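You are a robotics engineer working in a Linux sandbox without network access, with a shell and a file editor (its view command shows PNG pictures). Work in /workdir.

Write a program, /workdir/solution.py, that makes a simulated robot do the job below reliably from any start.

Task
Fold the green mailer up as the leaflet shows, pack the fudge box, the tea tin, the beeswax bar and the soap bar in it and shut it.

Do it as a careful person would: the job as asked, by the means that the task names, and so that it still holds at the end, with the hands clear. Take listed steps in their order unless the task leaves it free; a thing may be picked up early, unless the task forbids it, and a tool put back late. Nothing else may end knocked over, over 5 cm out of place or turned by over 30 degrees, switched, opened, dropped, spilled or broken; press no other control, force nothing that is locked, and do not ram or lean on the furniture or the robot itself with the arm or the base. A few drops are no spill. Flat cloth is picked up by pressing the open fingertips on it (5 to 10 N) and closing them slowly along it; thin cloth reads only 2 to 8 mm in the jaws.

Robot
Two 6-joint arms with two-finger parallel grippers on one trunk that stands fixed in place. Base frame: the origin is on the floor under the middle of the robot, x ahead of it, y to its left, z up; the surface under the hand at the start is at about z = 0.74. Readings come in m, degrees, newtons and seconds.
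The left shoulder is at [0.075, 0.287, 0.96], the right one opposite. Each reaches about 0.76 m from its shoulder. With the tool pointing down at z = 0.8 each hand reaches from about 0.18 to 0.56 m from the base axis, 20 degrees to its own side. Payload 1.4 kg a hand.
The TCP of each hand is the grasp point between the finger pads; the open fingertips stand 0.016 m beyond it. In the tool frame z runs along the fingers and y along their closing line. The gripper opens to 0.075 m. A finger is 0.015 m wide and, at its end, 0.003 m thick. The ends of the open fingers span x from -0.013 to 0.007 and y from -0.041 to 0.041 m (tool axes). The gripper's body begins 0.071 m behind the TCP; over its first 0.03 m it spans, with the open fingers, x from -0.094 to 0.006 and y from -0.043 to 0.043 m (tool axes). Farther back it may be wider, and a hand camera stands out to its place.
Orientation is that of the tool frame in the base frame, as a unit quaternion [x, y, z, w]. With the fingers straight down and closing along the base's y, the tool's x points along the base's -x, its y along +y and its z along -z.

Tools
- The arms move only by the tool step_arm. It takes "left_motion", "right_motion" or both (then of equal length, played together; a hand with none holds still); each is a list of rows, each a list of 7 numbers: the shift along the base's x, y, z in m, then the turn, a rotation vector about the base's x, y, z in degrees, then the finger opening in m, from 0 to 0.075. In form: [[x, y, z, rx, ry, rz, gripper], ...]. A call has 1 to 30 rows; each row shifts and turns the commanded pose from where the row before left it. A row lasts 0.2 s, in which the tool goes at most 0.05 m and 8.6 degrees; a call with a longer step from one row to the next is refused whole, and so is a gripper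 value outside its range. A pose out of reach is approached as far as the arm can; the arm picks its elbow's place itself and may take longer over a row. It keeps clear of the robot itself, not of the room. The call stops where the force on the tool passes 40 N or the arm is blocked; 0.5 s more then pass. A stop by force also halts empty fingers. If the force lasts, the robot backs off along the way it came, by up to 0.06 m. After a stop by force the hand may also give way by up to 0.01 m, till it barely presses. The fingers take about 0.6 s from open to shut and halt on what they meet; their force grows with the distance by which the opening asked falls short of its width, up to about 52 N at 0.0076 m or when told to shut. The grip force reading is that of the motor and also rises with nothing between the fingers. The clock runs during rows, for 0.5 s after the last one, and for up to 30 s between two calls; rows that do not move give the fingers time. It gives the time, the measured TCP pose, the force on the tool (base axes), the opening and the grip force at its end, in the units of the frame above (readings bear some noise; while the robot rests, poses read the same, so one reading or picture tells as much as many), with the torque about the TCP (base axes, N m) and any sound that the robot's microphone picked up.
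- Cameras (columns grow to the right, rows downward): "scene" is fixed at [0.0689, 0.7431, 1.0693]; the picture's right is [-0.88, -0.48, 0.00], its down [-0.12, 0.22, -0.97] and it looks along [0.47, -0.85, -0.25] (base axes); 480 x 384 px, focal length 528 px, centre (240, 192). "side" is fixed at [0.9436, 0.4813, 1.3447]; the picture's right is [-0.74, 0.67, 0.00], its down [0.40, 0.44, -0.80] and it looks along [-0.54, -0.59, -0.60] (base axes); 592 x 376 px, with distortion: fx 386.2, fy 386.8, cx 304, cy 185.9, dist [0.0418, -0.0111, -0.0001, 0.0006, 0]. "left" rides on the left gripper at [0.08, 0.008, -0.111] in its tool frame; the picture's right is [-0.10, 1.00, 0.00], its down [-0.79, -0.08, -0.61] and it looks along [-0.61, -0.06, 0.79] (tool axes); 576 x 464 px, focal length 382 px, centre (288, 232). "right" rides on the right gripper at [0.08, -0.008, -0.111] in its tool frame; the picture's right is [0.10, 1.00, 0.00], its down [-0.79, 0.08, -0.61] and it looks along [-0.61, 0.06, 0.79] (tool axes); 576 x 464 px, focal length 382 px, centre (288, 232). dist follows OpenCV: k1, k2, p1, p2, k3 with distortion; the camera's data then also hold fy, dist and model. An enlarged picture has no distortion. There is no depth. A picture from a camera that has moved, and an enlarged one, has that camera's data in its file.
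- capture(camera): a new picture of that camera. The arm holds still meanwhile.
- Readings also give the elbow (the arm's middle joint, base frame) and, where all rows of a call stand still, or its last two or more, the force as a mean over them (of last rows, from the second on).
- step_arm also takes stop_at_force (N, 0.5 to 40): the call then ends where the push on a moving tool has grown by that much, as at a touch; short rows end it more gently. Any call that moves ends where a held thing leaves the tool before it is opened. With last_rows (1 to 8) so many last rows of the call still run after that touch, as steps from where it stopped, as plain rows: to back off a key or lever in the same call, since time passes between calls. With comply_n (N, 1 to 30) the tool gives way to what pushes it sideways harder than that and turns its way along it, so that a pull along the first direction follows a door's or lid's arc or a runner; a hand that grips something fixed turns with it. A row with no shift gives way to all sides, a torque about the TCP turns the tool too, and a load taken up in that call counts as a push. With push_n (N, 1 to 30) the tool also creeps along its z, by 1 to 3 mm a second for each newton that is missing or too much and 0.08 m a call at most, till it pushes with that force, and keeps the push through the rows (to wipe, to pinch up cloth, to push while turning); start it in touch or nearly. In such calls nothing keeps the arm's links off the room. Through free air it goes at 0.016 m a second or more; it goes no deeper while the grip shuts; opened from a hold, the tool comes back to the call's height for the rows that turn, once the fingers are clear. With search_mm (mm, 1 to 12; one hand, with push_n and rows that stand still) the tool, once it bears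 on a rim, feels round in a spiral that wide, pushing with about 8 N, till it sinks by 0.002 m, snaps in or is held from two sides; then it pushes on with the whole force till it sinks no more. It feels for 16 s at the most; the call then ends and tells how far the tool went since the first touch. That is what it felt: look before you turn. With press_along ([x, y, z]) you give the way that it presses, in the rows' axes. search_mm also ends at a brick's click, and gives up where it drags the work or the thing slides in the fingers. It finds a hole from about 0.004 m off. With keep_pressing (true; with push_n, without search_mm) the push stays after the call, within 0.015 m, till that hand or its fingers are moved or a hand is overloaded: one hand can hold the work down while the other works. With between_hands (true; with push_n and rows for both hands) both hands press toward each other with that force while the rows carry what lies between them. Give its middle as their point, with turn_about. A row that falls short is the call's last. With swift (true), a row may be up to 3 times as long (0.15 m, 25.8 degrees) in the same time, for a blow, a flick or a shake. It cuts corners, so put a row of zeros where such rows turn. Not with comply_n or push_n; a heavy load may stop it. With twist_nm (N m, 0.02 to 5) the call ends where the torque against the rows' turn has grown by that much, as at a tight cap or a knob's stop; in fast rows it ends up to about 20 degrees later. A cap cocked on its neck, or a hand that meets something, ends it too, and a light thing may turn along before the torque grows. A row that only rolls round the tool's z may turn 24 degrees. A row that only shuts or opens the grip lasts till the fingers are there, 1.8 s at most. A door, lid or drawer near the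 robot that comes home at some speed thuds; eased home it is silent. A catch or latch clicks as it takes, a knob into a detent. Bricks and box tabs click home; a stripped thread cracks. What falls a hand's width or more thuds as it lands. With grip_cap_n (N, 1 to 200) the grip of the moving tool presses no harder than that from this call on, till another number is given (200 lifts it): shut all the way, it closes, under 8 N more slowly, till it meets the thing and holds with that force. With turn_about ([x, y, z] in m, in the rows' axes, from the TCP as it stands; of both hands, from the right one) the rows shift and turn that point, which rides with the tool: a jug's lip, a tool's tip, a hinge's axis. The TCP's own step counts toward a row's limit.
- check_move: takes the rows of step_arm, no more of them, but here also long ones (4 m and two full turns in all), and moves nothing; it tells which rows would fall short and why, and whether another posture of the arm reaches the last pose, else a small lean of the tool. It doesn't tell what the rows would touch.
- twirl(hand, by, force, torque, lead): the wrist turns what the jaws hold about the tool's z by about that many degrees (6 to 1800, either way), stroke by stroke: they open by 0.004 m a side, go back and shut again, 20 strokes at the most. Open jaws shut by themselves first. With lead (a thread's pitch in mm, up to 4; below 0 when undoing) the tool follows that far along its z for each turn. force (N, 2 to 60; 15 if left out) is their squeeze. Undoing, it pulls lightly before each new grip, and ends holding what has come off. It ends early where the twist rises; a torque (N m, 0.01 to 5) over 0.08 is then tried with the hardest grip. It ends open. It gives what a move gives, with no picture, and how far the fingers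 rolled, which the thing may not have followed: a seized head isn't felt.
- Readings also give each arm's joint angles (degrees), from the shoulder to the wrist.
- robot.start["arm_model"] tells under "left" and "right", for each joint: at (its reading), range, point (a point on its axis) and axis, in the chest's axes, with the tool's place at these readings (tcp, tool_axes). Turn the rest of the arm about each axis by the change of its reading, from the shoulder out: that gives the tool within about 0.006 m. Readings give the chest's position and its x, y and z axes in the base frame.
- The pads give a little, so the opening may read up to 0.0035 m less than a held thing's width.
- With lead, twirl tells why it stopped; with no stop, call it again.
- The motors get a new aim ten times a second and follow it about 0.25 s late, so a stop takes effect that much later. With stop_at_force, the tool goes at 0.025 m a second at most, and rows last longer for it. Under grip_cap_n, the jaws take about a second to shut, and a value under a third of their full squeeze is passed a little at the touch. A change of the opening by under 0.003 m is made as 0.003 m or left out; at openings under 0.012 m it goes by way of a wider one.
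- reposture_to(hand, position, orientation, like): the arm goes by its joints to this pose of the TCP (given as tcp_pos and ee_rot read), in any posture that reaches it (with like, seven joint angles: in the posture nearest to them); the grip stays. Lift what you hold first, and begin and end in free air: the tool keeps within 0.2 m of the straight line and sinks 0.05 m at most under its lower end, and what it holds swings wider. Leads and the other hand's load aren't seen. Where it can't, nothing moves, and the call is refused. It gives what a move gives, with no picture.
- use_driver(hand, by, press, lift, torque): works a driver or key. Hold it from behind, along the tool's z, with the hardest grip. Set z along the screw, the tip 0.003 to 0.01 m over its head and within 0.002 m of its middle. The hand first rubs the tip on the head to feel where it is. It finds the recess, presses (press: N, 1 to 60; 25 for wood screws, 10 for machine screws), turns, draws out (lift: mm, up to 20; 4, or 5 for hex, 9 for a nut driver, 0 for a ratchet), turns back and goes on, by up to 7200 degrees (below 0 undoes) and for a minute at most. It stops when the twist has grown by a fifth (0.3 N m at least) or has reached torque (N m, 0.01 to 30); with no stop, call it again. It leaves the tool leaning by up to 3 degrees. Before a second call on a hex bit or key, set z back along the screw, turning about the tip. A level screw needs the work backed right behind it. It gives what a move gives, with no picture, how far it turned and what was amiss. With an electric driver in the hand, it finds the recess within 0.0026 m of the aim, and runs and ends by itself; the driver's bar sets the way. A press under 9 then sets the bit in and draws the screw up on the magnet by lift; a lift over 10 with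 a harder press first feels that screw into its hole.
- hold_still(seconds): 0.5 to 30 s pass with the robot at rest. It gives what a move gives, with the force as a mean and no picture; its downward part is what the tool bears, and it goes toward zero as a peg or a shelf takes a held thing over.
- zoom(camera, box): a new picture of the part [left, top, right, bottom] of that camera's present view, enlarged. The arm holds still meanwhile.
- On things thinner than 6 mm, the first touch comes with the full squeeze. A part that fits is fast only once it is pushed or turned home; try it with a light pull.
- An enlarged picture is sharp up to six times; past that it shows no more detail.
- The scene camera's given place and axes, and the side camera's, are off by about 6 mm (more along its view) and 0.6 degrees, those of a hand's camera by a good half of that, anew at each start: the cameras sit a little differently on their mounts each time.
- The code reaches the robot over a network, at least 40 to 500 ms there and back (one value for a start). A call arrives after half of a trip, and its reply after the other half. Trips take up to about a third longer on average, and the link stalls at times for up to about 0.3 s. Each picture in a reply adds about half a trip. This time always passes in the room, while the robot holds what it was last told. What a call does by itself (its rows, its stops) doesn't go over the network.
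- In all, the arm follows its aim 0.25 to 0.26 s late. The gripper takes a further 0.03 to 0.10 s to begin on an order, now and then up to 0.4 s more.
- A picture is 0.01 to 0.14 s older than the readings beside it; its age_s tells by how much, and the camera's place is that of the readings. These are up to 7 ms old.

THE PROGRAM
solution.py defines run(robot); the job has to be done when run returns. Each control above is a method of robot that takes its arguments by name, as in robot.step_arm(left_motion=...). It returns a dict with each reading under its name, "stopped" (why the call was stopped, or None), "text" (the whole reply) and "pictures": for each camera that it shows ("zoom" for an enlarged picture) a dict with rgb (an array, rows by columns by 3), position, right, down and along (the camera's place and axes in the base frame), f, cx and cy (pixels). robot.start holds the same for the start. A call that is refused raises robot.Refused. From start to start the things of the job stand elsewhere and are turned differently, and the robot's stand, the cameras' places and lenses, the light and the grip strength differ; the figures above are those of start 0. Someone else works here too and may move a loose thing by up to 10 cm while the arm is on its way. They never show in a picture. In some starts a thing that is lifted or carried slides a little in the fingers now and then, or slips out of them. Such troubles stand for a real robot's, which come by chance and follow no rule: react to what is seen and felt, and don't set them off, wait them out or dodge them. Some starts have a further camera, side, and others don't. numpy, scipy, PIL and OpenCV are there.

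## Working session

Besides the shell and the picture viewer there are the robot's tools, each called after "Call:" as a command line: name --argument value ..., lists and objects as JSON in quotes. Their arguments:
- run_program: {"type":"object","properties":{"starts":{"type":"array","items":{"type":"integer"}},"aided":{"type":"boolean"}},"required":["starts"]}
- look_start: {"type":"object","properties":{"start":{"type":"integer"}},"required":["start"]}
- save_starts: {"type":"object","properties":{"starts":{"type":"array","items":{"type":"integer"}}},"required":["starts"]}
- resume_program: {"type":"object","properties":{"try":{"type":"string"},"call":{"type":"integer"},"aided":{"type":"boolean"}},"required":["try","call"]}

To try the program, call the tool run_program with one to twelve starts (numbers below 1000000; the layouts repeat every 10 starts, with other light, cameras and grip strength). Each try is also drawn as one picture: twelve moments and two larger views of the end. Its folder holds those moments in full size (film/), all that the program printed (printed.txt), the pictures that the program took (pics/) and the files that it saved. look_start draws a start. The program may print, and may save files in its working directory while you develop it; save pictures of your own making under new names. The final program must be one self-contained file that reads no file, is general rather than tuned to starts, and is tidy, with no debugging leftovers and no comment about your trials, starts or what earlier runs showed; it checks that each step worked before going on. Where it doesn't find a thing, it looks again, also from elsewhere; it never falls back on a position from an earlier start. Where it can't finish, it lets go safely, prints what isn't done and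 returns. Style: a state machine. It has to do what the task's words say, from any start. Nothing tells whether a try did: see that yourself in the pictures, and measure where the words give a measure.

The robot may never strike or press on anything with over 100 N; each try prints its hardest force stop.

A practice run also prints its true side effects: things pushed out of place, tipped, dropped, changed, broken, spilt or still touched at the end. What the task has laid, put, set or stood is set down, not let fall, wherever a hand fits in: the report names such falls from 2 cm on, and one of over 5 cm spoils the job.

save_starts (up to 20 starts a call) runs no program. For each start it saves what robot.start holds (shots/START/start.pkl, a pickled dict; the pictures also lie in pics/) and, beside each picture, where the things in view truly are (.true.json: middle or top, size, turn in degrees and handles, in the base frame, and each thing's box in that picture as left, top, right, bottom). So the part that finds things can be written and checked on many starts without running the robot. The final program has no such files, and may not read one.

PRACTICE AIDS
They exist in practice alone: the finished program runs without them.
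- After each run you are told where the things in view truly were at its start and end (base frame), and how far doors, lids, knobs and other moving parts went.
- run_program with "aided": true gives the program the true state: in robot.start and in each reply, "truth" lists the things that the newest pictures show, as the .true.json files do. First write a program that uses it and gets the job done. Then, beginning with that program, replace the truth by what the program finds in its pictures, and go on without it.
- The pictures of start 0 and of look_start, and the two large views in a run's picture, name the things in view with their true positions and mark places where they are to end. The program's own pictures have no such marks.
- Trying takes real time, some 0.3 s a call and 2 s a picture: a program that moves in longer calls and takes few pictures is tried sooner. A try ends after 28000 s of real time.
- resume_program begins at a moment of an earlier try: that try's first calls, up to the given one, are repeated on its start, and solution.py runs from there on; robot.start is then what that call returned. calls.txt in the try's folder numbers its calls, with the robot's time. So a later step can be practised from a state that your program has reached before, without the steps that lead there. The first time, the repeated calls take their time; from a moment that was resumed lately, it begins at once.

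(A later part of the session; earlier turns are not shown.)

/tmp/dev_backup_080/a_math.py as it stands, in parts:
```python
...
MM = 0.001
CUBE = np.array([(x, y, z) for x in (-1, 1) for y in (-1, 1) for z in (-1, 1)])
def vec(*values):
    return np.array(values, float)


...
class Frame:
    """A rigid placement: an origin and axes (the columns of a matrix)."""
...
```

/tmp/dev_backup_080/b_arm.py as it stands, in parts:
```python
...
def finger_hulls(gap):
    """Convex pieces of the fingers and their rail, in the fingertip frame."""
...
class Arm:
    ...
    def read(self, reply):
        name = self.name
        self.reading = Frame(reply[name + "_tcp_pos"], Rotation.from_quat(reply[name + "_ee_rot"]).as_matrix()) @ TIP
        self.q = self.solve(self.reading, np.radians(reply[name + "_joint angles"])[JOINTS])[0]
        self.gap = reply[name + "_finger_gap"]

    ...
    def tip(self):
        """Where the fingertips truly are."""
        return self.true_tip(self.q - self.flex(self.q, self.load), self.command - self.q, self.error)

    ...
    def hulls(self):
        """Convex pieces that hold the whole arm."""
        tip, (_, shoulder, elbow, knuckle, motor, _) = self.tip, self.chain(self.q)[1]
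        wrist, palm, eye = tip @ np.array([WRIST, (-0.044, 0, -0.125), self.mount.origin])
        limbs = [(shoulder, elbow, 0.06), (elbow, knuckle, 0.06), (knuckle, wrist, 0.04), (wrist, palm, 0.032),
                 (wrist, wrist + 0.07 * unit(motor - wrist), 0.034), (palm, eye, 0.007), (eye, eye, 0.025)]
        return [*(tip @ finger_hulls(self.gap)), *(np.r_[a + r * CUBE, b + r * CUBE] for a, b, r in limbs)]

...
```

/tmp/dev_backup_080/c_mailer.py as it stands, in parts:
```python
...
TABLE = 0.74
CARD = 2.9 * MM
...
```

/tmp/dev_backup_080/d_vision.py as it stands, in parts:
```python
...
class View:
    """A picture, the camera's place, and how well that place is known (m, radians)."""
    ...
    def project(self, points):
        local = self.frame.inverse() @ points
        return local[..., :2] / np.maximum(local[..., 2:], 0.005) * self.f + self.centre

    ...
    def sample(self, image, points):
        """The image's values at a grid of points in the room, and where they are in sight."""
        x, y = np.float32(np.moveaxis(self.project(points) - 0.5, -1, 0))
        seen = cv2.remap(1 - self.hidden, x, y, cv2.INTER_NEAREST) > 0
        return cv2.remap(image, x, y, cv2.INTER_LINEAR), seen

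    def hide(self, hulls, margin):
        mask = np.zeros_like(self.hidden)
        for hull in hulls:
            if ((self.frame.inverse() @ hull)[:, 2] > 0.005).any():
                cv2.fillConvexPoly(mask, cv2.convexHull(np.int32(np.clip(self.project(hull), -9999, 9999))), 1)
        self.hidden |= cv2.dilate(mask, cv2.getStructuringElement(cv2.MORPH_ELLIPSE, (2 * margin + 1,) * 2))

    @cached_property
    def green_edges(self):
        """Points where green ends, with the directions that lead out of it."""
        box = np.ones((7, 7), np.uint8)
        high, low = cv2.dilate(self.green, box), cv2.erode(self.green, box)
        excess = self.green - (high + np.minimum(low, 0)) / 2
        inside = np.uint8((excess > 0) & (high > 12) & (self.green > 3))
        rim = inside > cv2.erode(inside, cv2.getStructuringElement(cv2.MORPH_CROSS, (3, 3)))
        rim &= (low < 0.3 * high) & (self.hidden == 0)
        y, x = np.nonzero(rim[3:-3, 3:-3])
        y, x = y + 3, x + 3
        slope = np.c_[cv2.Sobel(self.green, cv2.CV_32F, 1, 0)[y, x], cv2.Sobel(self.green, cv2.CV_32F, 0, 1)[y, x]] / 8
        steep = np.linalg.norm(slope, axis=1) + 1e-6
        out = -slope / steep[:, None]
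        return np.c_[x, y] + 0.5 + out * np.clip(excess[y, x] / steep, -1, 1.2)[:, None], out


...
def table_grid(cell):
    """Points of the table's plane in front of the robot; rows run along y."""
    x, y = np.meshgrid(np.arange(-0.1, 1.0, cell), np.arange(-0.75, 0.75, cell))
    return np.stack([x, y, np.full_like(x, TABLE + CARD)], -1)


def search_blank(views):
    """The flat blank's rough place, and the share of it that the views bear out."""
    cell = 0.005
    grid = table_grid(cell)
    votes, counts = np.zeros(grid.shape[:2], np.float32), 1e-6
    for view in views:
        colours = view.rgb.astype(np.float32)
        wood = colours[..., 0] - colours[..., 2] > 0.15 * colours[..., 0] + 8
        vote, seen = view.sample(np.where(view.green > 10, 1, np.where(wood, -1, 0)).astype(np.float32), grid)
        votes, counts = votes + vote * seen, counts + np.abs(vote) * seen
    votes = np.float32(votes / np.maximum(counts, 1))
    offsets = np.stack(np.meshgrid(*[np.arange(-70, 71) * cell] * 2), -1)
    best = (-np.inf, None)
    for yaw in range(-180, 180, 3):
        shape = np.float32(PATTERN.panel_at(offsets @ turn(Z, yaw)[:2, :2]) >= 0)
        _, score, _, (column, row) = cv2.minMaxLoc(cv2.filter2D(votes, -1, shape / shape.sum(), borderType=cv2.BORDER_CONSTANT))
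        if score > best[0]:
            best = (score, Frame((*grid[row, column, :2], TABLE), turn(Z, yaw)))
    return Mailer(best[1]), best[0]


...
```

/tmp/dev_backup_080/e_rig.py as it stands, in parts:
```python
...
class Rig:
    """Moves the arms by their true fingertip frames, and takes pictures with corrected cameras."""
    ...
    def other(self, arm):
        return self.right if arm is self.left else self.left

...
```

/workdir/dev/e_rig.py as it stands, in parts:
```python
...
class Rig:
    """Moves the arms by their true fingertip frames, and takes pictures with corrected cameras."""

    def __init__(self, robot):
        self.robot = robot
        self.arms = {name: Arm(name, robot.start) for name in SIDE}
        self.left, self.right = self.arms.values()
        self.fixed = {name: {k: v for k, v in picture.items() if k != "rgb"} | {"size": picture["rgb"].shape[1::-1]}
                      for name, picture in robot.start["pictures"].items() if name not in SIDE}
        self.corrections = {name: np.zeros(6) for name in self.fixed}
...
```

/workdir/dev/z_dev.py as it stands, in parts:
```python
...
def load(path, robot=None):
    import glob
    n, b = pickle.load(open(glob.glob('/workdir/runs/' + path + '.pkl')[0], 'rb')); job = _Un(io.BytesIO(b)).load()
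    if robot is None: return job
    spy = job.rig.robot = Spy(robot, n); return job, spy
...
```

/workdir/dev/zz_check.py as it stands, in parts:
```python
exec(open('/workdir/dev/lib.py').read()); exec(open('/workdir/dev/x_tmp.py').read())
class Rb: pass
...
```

View /tmp/m.png

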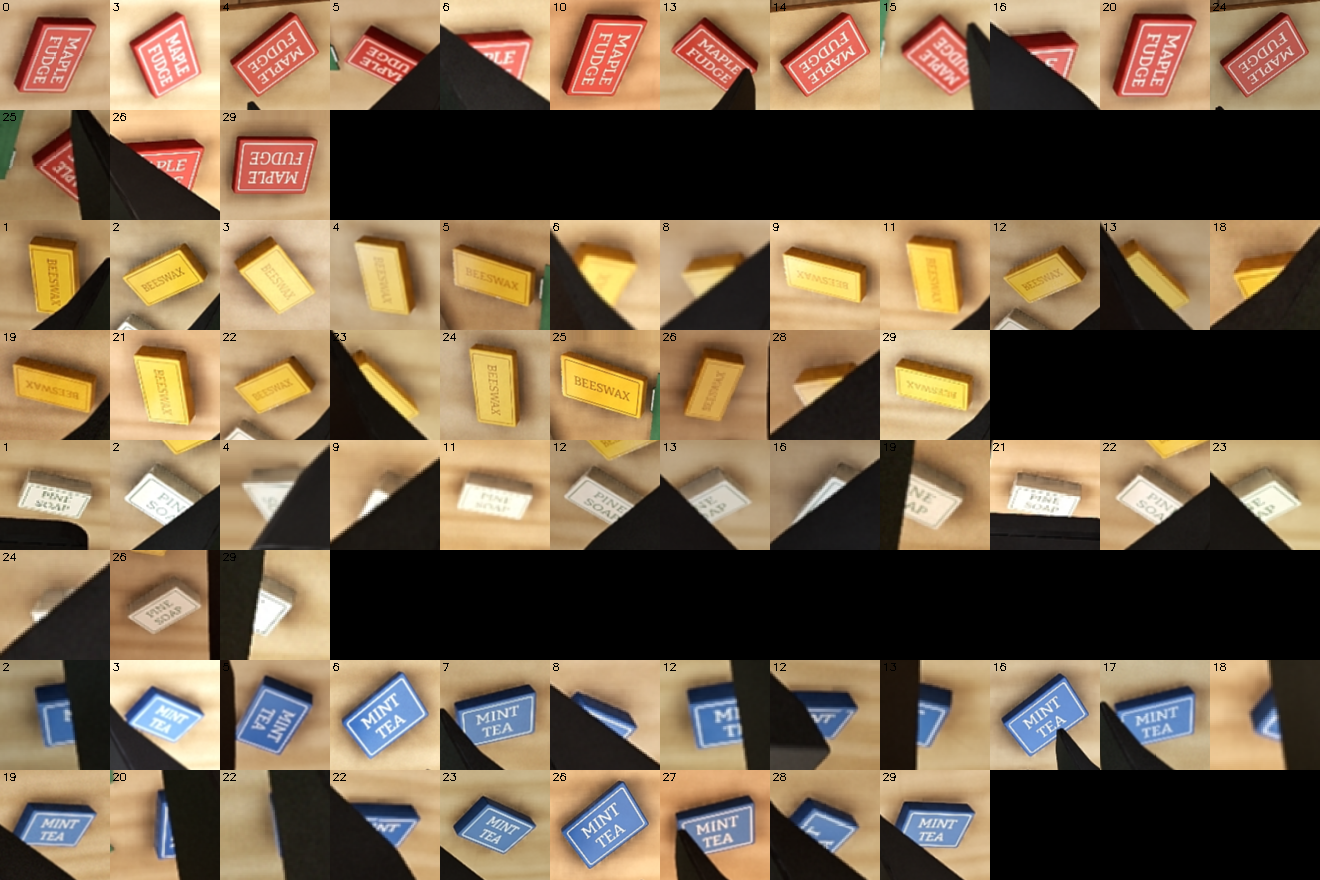

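```bash
cd /workdir/dev; sed -n 61,84p zz_check.py | cut -c1-260; cat lib.py; sed -n 39,44p x_tmp.py | cut -c1-200
```

```text
    body=(np.hypot(np.maximum(allp[:,0]-.162,0),np.maximum(allp[:,2]-.85,0))-rad).min()*1000
    cc=caps(arm,cq(arm,stop),stop.grip or 0); ax=np.concatenate([np.linspace(a,b,6) for a,b in cc]); body=min(body,(np.hypot(np.maximum(ax[:,0]-.162,0),np.maximum(ax[:,2]-.85,0))-np.repeat(_caps[:,6],6)).min()*1000)
    table=(allp[:,2]-rad)[names!='finger'].min()*1000-740; sl=stop.slack
    q=cq(arm,stop); sl=min(sl,np.degrees(min((q-arm.range[:,0]).min(),(arm.range[:,1]-q).min())))
    od=apart(arm,stop,other) if other is not None else (99,'')
    if not quiet: print(f'{str(tag):10s} slack {sl:5.0f} body {body:4.0f} table {table:4.0f} other {od[0]:4.0f} {od[1]}',*[f'{d}:{p}/{n}' for d,p,n in sorted(near)])
    return sl,body,table,od[0],sorted(near)
M0=Frame((.39,0,TABLE),turn(Z,-90))
def margin(arm,stop,m,other=None,skip=.02,ignore=(),slackw=1.5,otherm=15,lim=30):
    sl,body,table,od,near=check(arm,stop,m,other,skip=skip,lim=lim,quiet=True,ignore=ignore)
    return min([sl*slackw,body,table,od-otherm,lim]+[n[0] for n in near[:1]])
def opt(f,lo,hi,n=400,seed=0,x0=None):
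    rng=np.random.default_rng(seed); lo,hi=np.array(lo,float),np.array(hi,float)
    pop=[(f(*x),tuple(x)) for x in list(rng.uniform(lo,hi,(n//3,len(lo))))+([np.array(x0,float)] if x0 is not None else [])]
    for k in range(n-n//3):
        pop.sort(reverse=True); x=np.clip(np.array(pop[int(rng.integers(4))][1])+rng.normal(0,1,len(lo))*(hi-lo)*.13*(1.15-k/(n-n//3)),lo,hi); pop.append((f(*x),tuple(x)))
    s,x=max(pop); return round(s,1),[int(round(v)) for v in x]
def anneal(f,x0,step,n=400,seed=0):
    rng=np.random.default_rng(seed); x=np.array(x0,float); s=f(x); step=np.array(step,float)
    for k in range(n):
        y=x+rng.normal(0,1,len(x))*step*(1.1-k/n)*(rng.random(len(x))<max(.35,1.5/len(x))); t=f(y)
        if t>s: x,s=y,t
    return round(s,1),[int(round(v)) for v in x]
def softmin(v,T=4): v=np.array(v,float); return v.min()-T*np.log(np.exp(-(v-v.min())/T).sum())
import glob,pickle,json
for f in sorted(glob.glob('/workdir/dev/[a-w]_*.py')): exec(open(f).read())
np.set_printoptions(precision=1,suppress=True,linewidth=200)
        T(spy,str(tag)+' '+' ; '.join(state(a,m.frame)+f" F {-m.frame.axes.T@spy.last[a.name+'_ft_force']} P {m.frame.axes.T@a.push}" for a in ways)); return m
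    return job,spy,rig,rig.left,rig.right,go
def lifter(m,name,s,r,th,b,hd,lean,gap,back=0,up=0,f=(0,0),down=0,off=0):
    base,F=m.flap(name,0),m.flap(name,th); A=base.axes@turn(X,-b); p=F@vec(s*MM,(r+back)*MM,-CARD/2)+up*MM*Z
    T_=A@aim(hd,lean); corner=T_[:,0]*0.006*np.sign(lean)
    return Stop(Frame(p-A[:,1]*gap/2-corner+off,T_),gap,F.axes@vec(0,-f[0],f[1])-down*Z)
```

```bash
cd /workdir/dev; cp -r /workdir/dev /tmp/dev_backup_083; cp i_goods.py /tmp/i_goods_old.py
cat > i_goods.py <<'E'


# ---------------------------------------------------------------- the goods

SIDES = np.array([X, Y, -X, -Y])


class Good:
    """A flat thing to be packed. Its frame lies under its middle, with x along its length.

    `tint` picks out its colour from the logarithms of red, green and blue; `solid` tells that its sides share it.
    `slot` is its x, y, heading and bank in the mailer's frame, and `lean` the slant of the grip that gets it there.
    """

    def __init__(self, name, size, tint, solid, slot, lean):
        self.name, self.size, self.tint, self.solid = name, vec(*size) * MM, tint, solid
        self.slot, self.lean, self.frame = slot, lean, None

    def corners(self, frame):
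        return frame @ ((CUBE + Z) * self.size / 2)

    def shade(self, view):
        return self.tint(*np.log(view.rgb.astype(np.float32) + 12).transpose(2, 0, 1))

    def contrasts(self, view, shade, origins, axes):
        """For each placement, how well points along the four edges stand out, and which of them are in sight."""
        half, count = self.size / 2, len(origins)
        rim = (SIDES[:, None] + np.linspace(-0.85, 0.85, 10)[:, None] * np.roll(SIDES, 1, 0)[:, None]) * half
        probes = rim[:, :, None] + SIDES[:, None, None] * vec(-2, -0.8, 0.8, 2)[:, None] * MM
        facing = np.einsum("nji,nj->ni", axes, view.frame.origin - origins) @ SIDES.T > np.abs(SIDES) @ half
        local = probes + np.where(facing & self.solid, 0, self.size[2])[..., None, None, None] * Z
        values, seen = view.sample(shade, local.reshape(count, -1, 3) @ axes.transpose(0, 2, 1) + origins[:, None])
        seen = seen.reshape(count, 4, -1, 4).all(-1)
        return np.tanh(values.reshape(count, 4, -1, 4) @ vec(1, 1, -1, -1)) * seen, seen

    def locate(self, view, frame, reach, spin, free=(0, 1, 5)):
        """The best placement within `reach` (m) and `spin` (degrees) of a guess, and how clearly it shows.

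        `free` names the two shifts and the turn that are searched, in the good's own axes.
        """
        shade, steps = self.shade(view), vec(3 * MM, 3 * MM, np.radians(6))
        counts = np.ceil(vec(reach, reach, np.radians(spin)) / steps)
        for _ in range(3):
            grid = np.stack(np.meshgrid(*[np.arange(-n, n + 1) for n in counts]), -1).reshape(-1, 3)
            nudges = np.zeros((len(grid), 6))
            nudges[:, free] = grid * steps
            origins, axes = frame @ nudges[:, :3], frame.axes @ Rotation.from_rotvec(nudges[:, 3:]).as_matrix()
            contrast, seen = self.contrasts(view, shade, origins, axes)
            best = np.argmax(contrast.sum((1, 2)))
            frame, steps, counts = Frame(origins[best], axes[best]), steps / 3, (3, 3, 3)
        edges = [np.percentile(c[s], 25) for c, s in zip(contrast[best], seen[best]) if s.sum() > 2]
        return frame, min(edges) if len(edges) > 2 and seen[best].mean() > 0.5 else 0

    def spots(self, view):
        """The few places on the table where a view shows most of this good's colour."""
        grid = table_grid(0.005) + (self.size[2] - CARD) * Z
        shade, seen = view.sample(self.shade(view), grid)
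        seen = np.float32(seen & (np.linalg.norm(grid - view.frame.origin, axis=-1) < 0.7))
        inner, outer = (cv2.GaussianBlur(shade * seen, (0, 0), size) / (cv2.GaussianBlur(seen, (0, 0), size) + 0.05) for size in (2.5, 8))
        blobs = (inner - outer) * seen
        peaks = (blobs == cv2.dilate(blobs, np.ones((9, 9)))) & (blobs > 0.1)
        return [vec(*point[:2], TABLE) for point in grid[peaks][np.argsort(-blobs[peaks])[:4]]]

    def sight(self, views):
        """Where it lies on the table, by the view that shows it best; None if none does."""
        best = (0, None)
        for view in views:
            for spot in self.spots(view):
                frame, clarity = self.locate(view, Frame(spot), 0.015, 90)
                if clarity > CLEARLY:
                    best = max(best, (clarity / np.linalg.norm(spot - view.frame.origin) ** 2, frame), key=lambda pair: pair[0])
        return best[1]


CLEARLY = 0.2


def list_goods():
    """In the order of packing."""
    return [Good("beeswax bar", (70, 36, 17), lambda r, g, b: np.minimum(r, g) - b, True, (58, 37, 90, -22), 20),
            Good("tea tin", (74, 50, 18), lambda r, g, b: b - np.maximum(r, g), True, (-3, -14, 0, 0), 23),
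            Good("soap bar", (72, 46, 18), lambda r, g, b: np.minimum(r, b), False, (58, -20, 0, -8), 23),
            Good("fudge box", (78, 52, 18), lambda r, g, b: r - np.maximum(g, b), True, (-61, -10, 0, 10), 22)]
E
cat > /tmp/g1.py <<'E'
exec(open('/workdir/dev/lib.py').read()); import time
class Rb: pass
res=[]; bad=[]; t0=time.time()
for s in range(30):
    r=Rb(); r.start=pickle.load(open(f'/workdir/shots/{s}/start.pkl','rb')); rig=Rig(r)
    for a in rig.arms.values():
        v=View(r.start['pictures'][a.name],a.tip@a.mount,(1,1)); v.hide(a.tip@finger_hulls(a.gap),16); v.hide(rig.other(a).hulls(),6)
        T={t['name']:t for t in json.load(open(f'/workdir/shots/{s}/pics/000_{a.name}.true.json'))['things']}
        for g in list_goods():
            b=T.get(g.name,{}).get('box')
            for sp in g.spots(v):
                f,c=g.locate(v,Frame(sp),.015,90); px=v.project(g.corners(f)); bx=np.r_[px.min(0),px.max(0)]
                ok=b is not None and np.abs(bx[:2]+bx[2:]-b[:2]-np.array(b[2:])).max()<60
                res.append((g.name,s,a.name,ok,c,np.abs(bx-b).max() if ok else 0))
                if ok or c>.1:
                    im=v.rgb.copy(); im[v.hidden>0]=im[v.hidden>0]*.7+60
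                    cv2.polylines(im,[np.int32(px[[1,3,7,5]]*16)],True,(255,0,255),1,16,4); cx,cy=px.mean(0); im=cv2.getRectSubPix(im,(130,130),(cx,cy))[...,::-1].copy(); cv2.putText(im,f'{s}{g.name[0]} {c:.2f} {ok}',(2,12),0,.4,(0,255,0))
                    if not ok or c<.35: bad.append(im)
print(time.time()-t0)
for g in list_goods():
    print(g.name,'true',*[f'{c:.2f}/{e:.0f}' for n,s,a,ok,c,e in res if n==g.name and ok and c>0]); F=sorted([c for n,s,a,ok,c,e in res if n==g.name and not ok])[::-1]; print('   false',len(F),np.round(F[:5],2).tolist())
bad=bad[:50]; bad+=[np.zeros_like(bad[0])]*(-len(bad)%10); cv2.imwrite('/tmp/m.png',np.vstack([np.hstack(bad[i:i+10]) for i in range(0,len(bad),10)]))
E
python3 /tmp/g1.py
```

```text
39.18316078186035
beeswax bar true 0.46/5 0.31/3 0.02/5 0.18/2 0.14/8 0.01/11 0.21/5 0.17/5 0.47/2 0.31/1 0.06/4 0.42/33
   false 204 [0.01, 0.01, 0.01, 0.0, 0.0]
tea tin true 0.01/17 0.55/3 0.72/3 0.39/6 0.49/3 0.32/6 0.80/3 0.17/7
   false 84 [0.23, 0.05, 0.03, 0.01, 0.01]
soap bar true 0.54/20 0.44/38 0.83/14 0.14/32 0.90/27 0.81/45 0.10/10 0.49/3 0.77/31 0.46/23
   false 224 [0.24, 0.04, 0.02, 0.02, 0.02]
fudge box true 0.00/24 0.01/63 0.01/25 0.00/26 0.00/15 0.41/28 0.00/25 0.02/30 0.00/39 0.01/19 0.47/3
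   false 201 [0.03, 0.01, 0.01, 0.0, 0.0]
```

View /tmp/m.png

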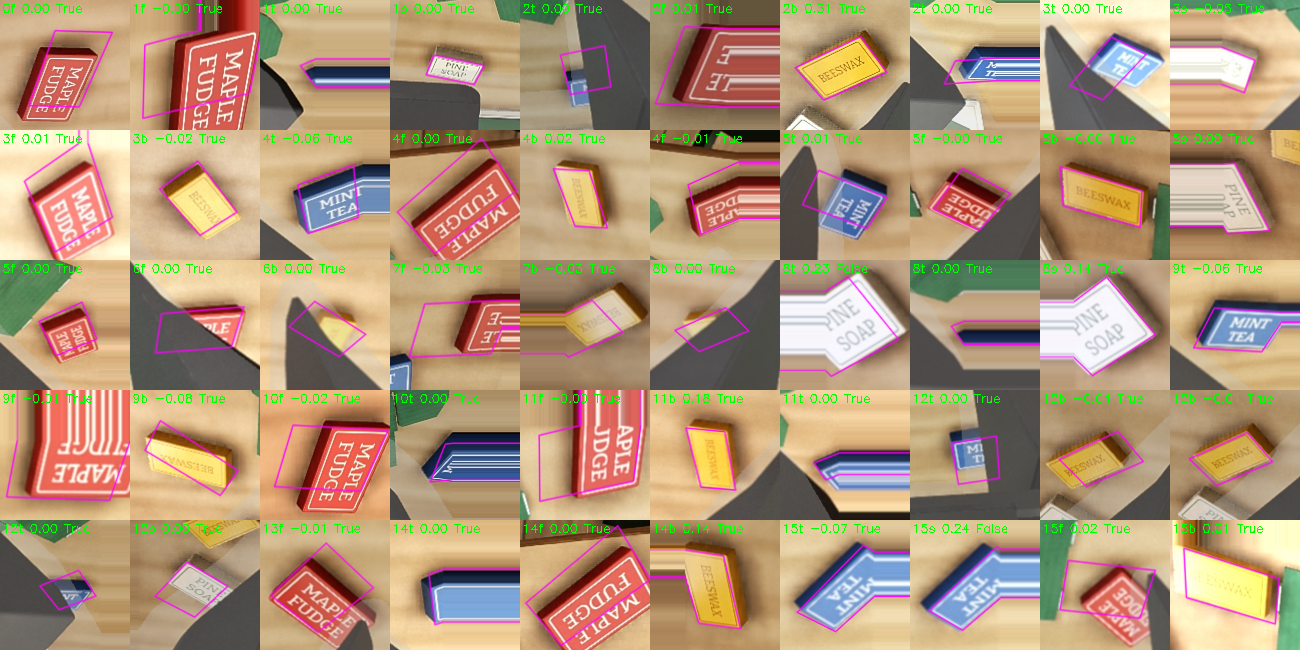

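```bash
cd /workdir/dev; python3 - <<'E'
s=open('i_goods.py').read()
s=s.replace('''        return self.tint(*np.log(view.rgb.astype(np.float32) + 12).transpose(2, 0, 1))''','''        return np.clip(self.tint(*view.tones.transpose(2, 0, 1)), 0, 1)''')
s=s.replace('''    def contrasts(self, view, shade, origins, axes):''','''    def contrasts(self, view, shade, origins, axes, width):''')
s=s.replace('''vec(-2, -0.8, 0.8, 2)[:, None] * MM''','''vec(-1, -0.4, 0.4, 1)[:, None] * width''')
s=s.replace('''np.tanh(values.reshape(count, 4, -1, 4) @ vec(1, 1, -1, -1)) * seen, seen''','''values.reshape(count, 4, -1, 4) @ vec(0.5, 0.5, -0.5, -0.5) * seen, seen''')
s=s.replace('''vec(3 * MM, 3 * MM, np.radians(6))''','''vec(5 * MM, 5 * MM, np.radians(10))''')
s=s.replace('''        for _ in range(3):
            grid''','''        for width in (12 * MM, 4 * MM, 2 * MM, 2 * MM):
            grid''')
s=s.replace('''self.contrasts(view, shade, origins, axes)''','''self.contrasts(view, shade, origins, axes, width)''')
s=s.replace('''steps / 3, (3, 3, 3)''','''steps / 2.5, (3, 3, 3)''')
s=s.replace('''        edges = [np.percentile(c[s], 25) for c, s in zip(contrast[best], seen[best]) if s.sum() > 2]
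        return frame, min(edges) if len(edges) > 2 and seen[best].mean() > 0.5 else 0
''','''        (contrast,), (seen,) = self.contrasts(view, shade, frame.origin[None], frame.axes[None], 4 * MM)
        edges = [np.median(c[s]) for c, s in zip(contrast, seen) if s.sum() > 2]
        top = np.stack(np.meshgrid(*[np.linspace(-0.45, 0.45, 9)] * 2, 1), -1)[:, :, 0] * self.size
        inside, shown = view.sample(shade, frame @ top)
        return frame, min(*edges, np.median(inside[shown])) if len(edges) > 2 and shown.mean() > 0.5 else 0
''')
s=s.replace('(2.5, 8))','(3, 9))')
s=s.replace("lambda r, g, b: np.minimum(r, g) - b,","lambda r, g, b: 2.2 * (np.minimum(r, g) - b - 0.08),")
s=s.replace("lambda r, g, b: b - np.maximum(r, g),","lambda r, g, b: 2.2 * (np.minimum(b - r, 3 * (b - g)) - 0.5),")
s=s.replace("lambda r, g, b: np.minimum(r, b),","lambda r, g, b: 2.2 * (b + np.minimum(r + 0.1, 0) - 0.06),")
s=s.replace("lambda r, g, b: r - np.maximum(g, b),","lambda r, g, b: 2.5 * (np.minimum(r - g, 0.35 + 2 * (b - g)) - 0.15),")
open('i_goods.py','w').write(s)
s=open('d_vision.py').read()
s=s.replace('''    @cached_property
    def green_edges''','''    @cached_property
    def wood(self):
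        red, _, blue = self.rgb.transpose(2, 0, 1).astype(np.float32)
        return (red - blue > 0.15 * red + 8) & (self.hidden == 0)

    @cached_property
    def tones(self):
        """The logarithms of the colours, less those of the table, which is the lightest wood in sight."""
        tones = np.log(self.rgb.astype(np.float32) + 12)
        wood = tones[self.wood] if self.wood.any() else tones.reshape(-1, 3)
        return tones - np.median(wood[wood[:, 1] >= np.percentile(wood[:, 1], 60)], 0)

    @cached_property
    def green_edges''')
s=s.replace('''        colours = view.rgb.astype(np.float32)
        wood = colours[..., 0] - colours[..., 2] > 0.15 * colours[..., 0] + 8
        vote, seen = view.sample(np.where(view.green > 10, 1, np.where(wood, -1, 0)).astype(np.float32), grid)''','''        vote, seen = view.sample(np.float32(np.where(view.green > 10, 1, -1 * view.wood)), grid)''')
open('d_vision.py','w').write(s)
E
sed -i 's/if not ok or c<.35: bad.append(im)/if not ok or c<.3 and min(b[:2])>2 and b[2]<574 and b[3]<462: bad.append(im)/' /tmp/g1.py; python3 /tmp/g1.py
```

```text
7.726135015487671
beeswax bar true 0.78/5 0.33/3 0.25/1 0.04/1 0.00/5 0.61/1 0.07/4 0.90/7 0.12/32 0.56/4 0.48/3 0.48/2 0.39/3 0.59/1 0.61/2 0.01/5 0.48/33 0.11/5
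   false 54 [0.05, 0.05, 0.05, 0.04, 0.02]
tea tin true 0.02/21 0.19/4 0.20/4 0.51/3
   false 0 []
soap bar true 0.43/20 0.27/39 0.72/14 0.87/33 0.71/28 0.68/47 0.60/3 0.76/33 0.31/25
   false 50 [0.09, 0.07, 0.05, 0.04, 0.02]
fudge box true 0.06/9 0.30/2 0.04/9 0.05/4 0.25/4 0.35/3 0.03/19 0.39/3 0.02/30 0.01/6
   false 6 [0.24, 0.0, 0.0, 0.0, 0.0]
```

View /tmp/m.png

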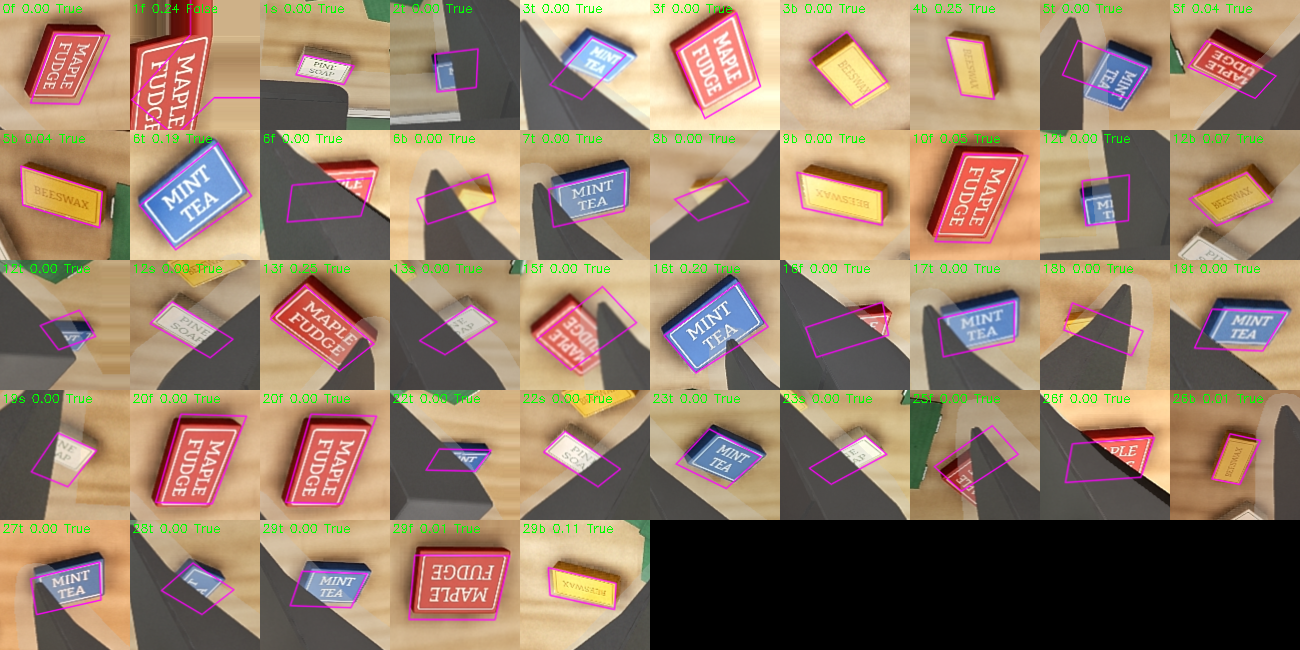

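```bash
cd /workdir/runs; ls 058*; for d in 04[4-9]* 05[0-8]*; do echo $d $(ls $d | grep pkl) ; done | tr '\n' ';'; echo; for r in 058 057 056; do grep -h "^see\|checkpoint" $r*/log.txt | sed 's/\(back\|front\) ear/\1E/g' | cut -c1-230; echo; done
```

```text
calls.txt
e.pkl
film
film.png
log.txt
o_210_0.png
o_210_1.png
o_236_0.png
o_236_1.png
pics
printed.txt
r.pkl
solution.py
044_start0;045_start0;046_start0;047_start0;048_start0;049_start0 f.pkl;050_start0 f.pkl g.pkl;051_start0 f.pkl g.pkl;052_start0 g.pkl;053_start0 b.pkl;054_start0;055_start0 b.pkl;056_start0 b.pkl;057_start0 b.pkl e.pkl r.pkl;058_start0 e.pkl r.pkl;
see [383.4  -2.4 740.4] -91.1 tilt 0.0 sh 0.56 front=80 back=65 LfrontE=0(-8) LbackE=17 RfrontE=82(82) RbackE=79(77) Rwing=-3(0) 0.8s
checkpoint r call 210
see [383.6  -2.9 740.4] -91.2 tilt 0.1 sh 0.59 front=79 back=62 LfrontE=81(82) LbackE=80 RfrontE=83(82) RbackE=79(77) 0.9s
checkpoint e call 236

see [382.4  -0.6 740.3] -91.3 tilt 0.0 sh 0.53 front=88 back=78 LfrontE=0(-8) LbackE=18 RfrontE=-0(-7) RbackE=16(15) 0.5s
checkpoint b call 185
see [382.4  -1.3 740.4] -91.4 tilt 0.1 sh 0.61 front=70 back=73 LfrontE=-8(-8) LbackE=17 RfrontE=92(91) RbackE=55(54) Rwing=-3(0) 0.7s
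checkpoint r call 213
see [383.2  -2.1 740.2] -91.5 tilt 0.1 sh 0.59 front=71 back=68 LfrontE=91(91) LbackE=52 Lwing=-3(0) RfrontE=92(91) RbackE=54(54) Rwing=-3(0) 0.7s
checkpoint e call 244

see [374.9   6.3 740.2] -94.0 tilt 0.0 sh 0.57 front=87 back=78 lid=-3 LfrontE=0(-8) Lwing=-13(-16) RfrontE=-7(-7) RbackE=-4(-4) Rwing=3(0) 0.4s
checkpoint b call 184
```

```bash
cd /workdir/runs; for r in 049 050 051 052 057 058; do echo "== $r"; sed -n '/^def run(robot):/,/^_run=run/p' $r*/solution.py | grep -v "^_run" | cut -c1-220 | head -9;  grep -h "^see" $r*/log.txt | sed 's/\(back\|front\) ear/\1E/g' | cut -c1-150 | head -4; done; for r in 073 078 079 080; do grep -h "^see" $r*/log.txt | sed 's/\(back\|front\) ear/\1E/g; s/([0-9-]*)//g' | cut -c1-250; done
```

```text
== 049
def run(robot):
    job,spy,rig,L,R,f=begin('042*/f',robot); test(f); dump(job,spy,'f')
def run(robot):
    try: _run(robot)
    except Exception: P(" < ".join(l.strip()[19:] for l in traceback.format_exc().split("\n") if l.strip().startswith("File"))[-300:]); P(traceback.format_exc().split("\n")[-2][:200])
see [387.2 -34.4 752.2] -88.9 tilt 9.2 sh 0.70 front=65(65) back=10 0.5s
see [392.9 -32.2 752.4] -87.5 tilt 9.5 sh 0.54 front=85(86) back=9 LfrontE=-5(-5) RfrontE=-2(-8) 1.2s
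== 050
def run(robot):
    job,spy,rig,L,R,f=begin('020*/cal',robot); test(f,lambda n:dump(job,spy,n))
def run(robot):
    try: _run(robot)
    except Exception: P(" < ".join(l.strip()[19:] for l in traceback.format_exc().split("\n") if l.strip().startswith("File"))[-300:]); P(traceback.format_exc().split("\n")[-2][:200])
see [390.  -28.2 750. ] -88.3 tilt 9.0 sh 0.76 back=9(9) 0.2s
see [403.4 -29.4 747.7] -89.0 tilt 6.6 sh 0.29 front=86(69) back=-10 lid=18 LbackE=-3 Louter=4(0) Lwing=4 RbackE=-7(1) Rtop=-3(-0) Rinner=-3(0) 0.8s
== 051
def run(robot):
    job,spy,rig,L,R,f=begin('050*/f',robot); test(f,lambda n:dump(job,spy,n))
def run(robot):
    try: _run(robot)
    except Exception: P(" < ".join(l.strip()[19:] for l in traceback.format_exc().split("\n") if l.strip().startswith("File"))[-300:]); P(traceback.format_exc().split("\n")[-2][:200])
see [393.  -29.7 767.6] -88.9 tilt 23.2 sh 0.50 front=68(69) back=22 0.8s
== 052
def run(robot):
    job,spy,rig,L,R,f=begin('051*/g',robot); test(f,lambda n:dump(job,spy,n))
def run(robot):
    try: _run(robot)
    except Exception: P(" < ".join(l.strip()[19:] for l in traceback.format_exc().split("\n") if l.strip().startswith("File"))[-300:]); P(traceback.format_exc().split("\n")[-2][:200])
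see [388.6 -29.4 741. ] -89.3 tilt 0.5 sh 0.57 front=88(88) back=22 LfrontE=0(-8) RfrontE=-0(-7) 0.8s
== 057
def run(robot):
    job,spy,rig,L,R,f=begin('052*/g',robot)
    f.raise_back()
    f.survey(('back',)); dump(job,spy,'b')
    f.fold_ears(R); f.survey(EARS[2:]); dump(job,spy,'r')
    f.fold_ears(L); f.survey(EARS[:2]); dump(job,spy,'e')
def run(robot):
    try: _run(robot)
    except Exception: P(" < ".join(l.strip()[19:] for l in traceback.format_exc().split("\n") if l.strip().startswith("File"))[-300:]); P(traceback.format_exc().split("\n")[-2][:200])
see [382.4  -0.6 740.3] -91.3 tilt 0.0 sh 0.53 front=88 back=78 LfrontE=0(-8) LbackE=18 RfrontE=-0(-7) RbackE=16(15) 0.5s
see [382.4  -1.3 740.4] -91.4 tilt 0.1 sh 0.61 front=70 back=73 LfrontE=-8(-8) LbackE=17 RfrontE=92(91) RbackE=55(54) Rwing=-3(0) 0.7s
see [383.2  -2.1 740.2] -91.5 tilt 0.1 sh 0.59 front=71 back=68 LfrontE=91(91) LbackE=52 Lwing=-3(0) RfrontE=92(91) RbackE=54(54) Rwing=-3(0) 0.7s
== 058
def run(robot):
    job,spy,rig,L,R,f=begin('057*/b',robot)
    f.fold_ears(R); f.survey(EARS[2:]); dump(job,spy,'r')
    f.fold_ears(L); f.survey(EARS[:2]); dump(job,spy,'e')
def run(robot):
    try: _run(robot)
    except Exception: P(" < ".join(l.strip()[19:] for l in traceback.format_exc().split("\n") if l.strip().startswith("File"))[-300:]); P(traceback.format_exc().split("\n")[-2][:200])
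see [383.4  -2.4 740.4] -91.1 tilt 0.0 sh 0.56 front=80 back=65 LfrontE=0(-8) LbackE=17 RfrontE=82(82) RbackE=79(77) Rwing=-3(0) 0.8s
see [383.6  -2.9 740.4] -91.2 tilt 0.1 sh 0.59 front=79 back=62 LfrontE=81(82) LbackE=80 RfrontE=83(82) RbackE=79(77) 0.9s
see [389.6   5.4 740.1] -91.8 tilt 0.1 sh 0.52 front=90 back=87 LfrontE=83 LbackE=81 RfrontE=90 RbackE=90 Router=90 Rtop=91 Rinner=91 0.2s
see [395.5  -0.7 739.9] -93.1 tilt 0.1 sh 0.51 front=89 back=87 LfrontE=90 LbackE=90 Louter=88 Ltop=90 Linner=90 RfrontE=90 RbackE=90 Router=89 Rtop=90 Rinner=91 0.8s
see [362.1   1.2 741. ] -91.3 tilt 0.1 sh 0.44 front=88 back=83 lid=15 tuck=96 LfrontE=87 LbackE=86 Louter=93 Ltop=89 Linner=99 Lwing=80 RfrontE=90 RbackE=90 Router=93 Rtop=85 Rinner=91 Rwing=90 0.2s
see [361.8   5.  741.2] -91.0 tilt 0.3 sh 0.54 front=88 back=88 lid=9 tuck=99 LfrontE=87 LbackE=87 Louter=95 Ltop=87 Linner=101 Lwing=81 RfrontE=91 RbackE=90 Router=92 Rtop=85 Rinner=91 Rwing=90 0.1s
see [399.2  -0.4 740.7] -91.9 tilt 0.2 sh 0.44 front=87 back=89 lid=3 tuck=99 LfrontE=87 LbackE=85 Louter=92 Ltop=89 Linner=99 RfrontE=90 RbackE=89 Router=91 Rtop=85 Rinner=91 0.2s
see [403.9  -3.  740.3] -91.1 tilt 0.1 sh 0.46 front=86 back=91 tuck=99 LfrontE=87 LbackE=86 Louter=92 Ltop=89 Linner=98 Lwing=87 RfrontE=90 RbackE=89 Router=91 Rtop=85 Rinner=91 Rwing=90 0.2s
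see [405.6  -5.3 740.2] -91.1 tilt 0.1 sh 0.67 front=88 back=90 lid=3 tuck=98 LfrontE=87 LbackE=83 Louter=94 Ltop=89 Linner=101 Lwing=90 RfrontE=90 RbackE=89 Router=89 Rtop=85 Rinner=91 Rwing=88 0.1s
see [403.7  -2.2 740. ] -91.2 tilt 0.2 sh 0.50 front=88 back=91 tuck=99 LfrontE=87 LbackE=85 Louter=92 Ltop=86 Linner=101 Lwing=87 RfrontE=90 RbackE=89 Router=91 Rtop=85 Rinner=91 Rwing=89 0.2s
see [404.6  -4.1 740.2] -91.6 tilt 0.2 sh 0.29 front=94 back=91 lid=91 tuck=88 LfrontE=87 LbackE=84 Louter=94 Ltop=85 Linner=101 Lwing=87 RfrontE=90 RbackE=89 Router=90 Rtop=85 Rinner=91 Rwing=89 0.2s
see [405.4  -9.8 740. ] -91.5 tilt 0.1 sh 0.43 front=88 back=90 lid=92 tuck=88 LfrontE=87 LbackE=84 Louter=90 Ltop=85 Linner=101 Lwing=87 RfrontE=90 RbackE=89 Router=90 Rtop=85 Rinner=91 Rwing=90 0.1s
```

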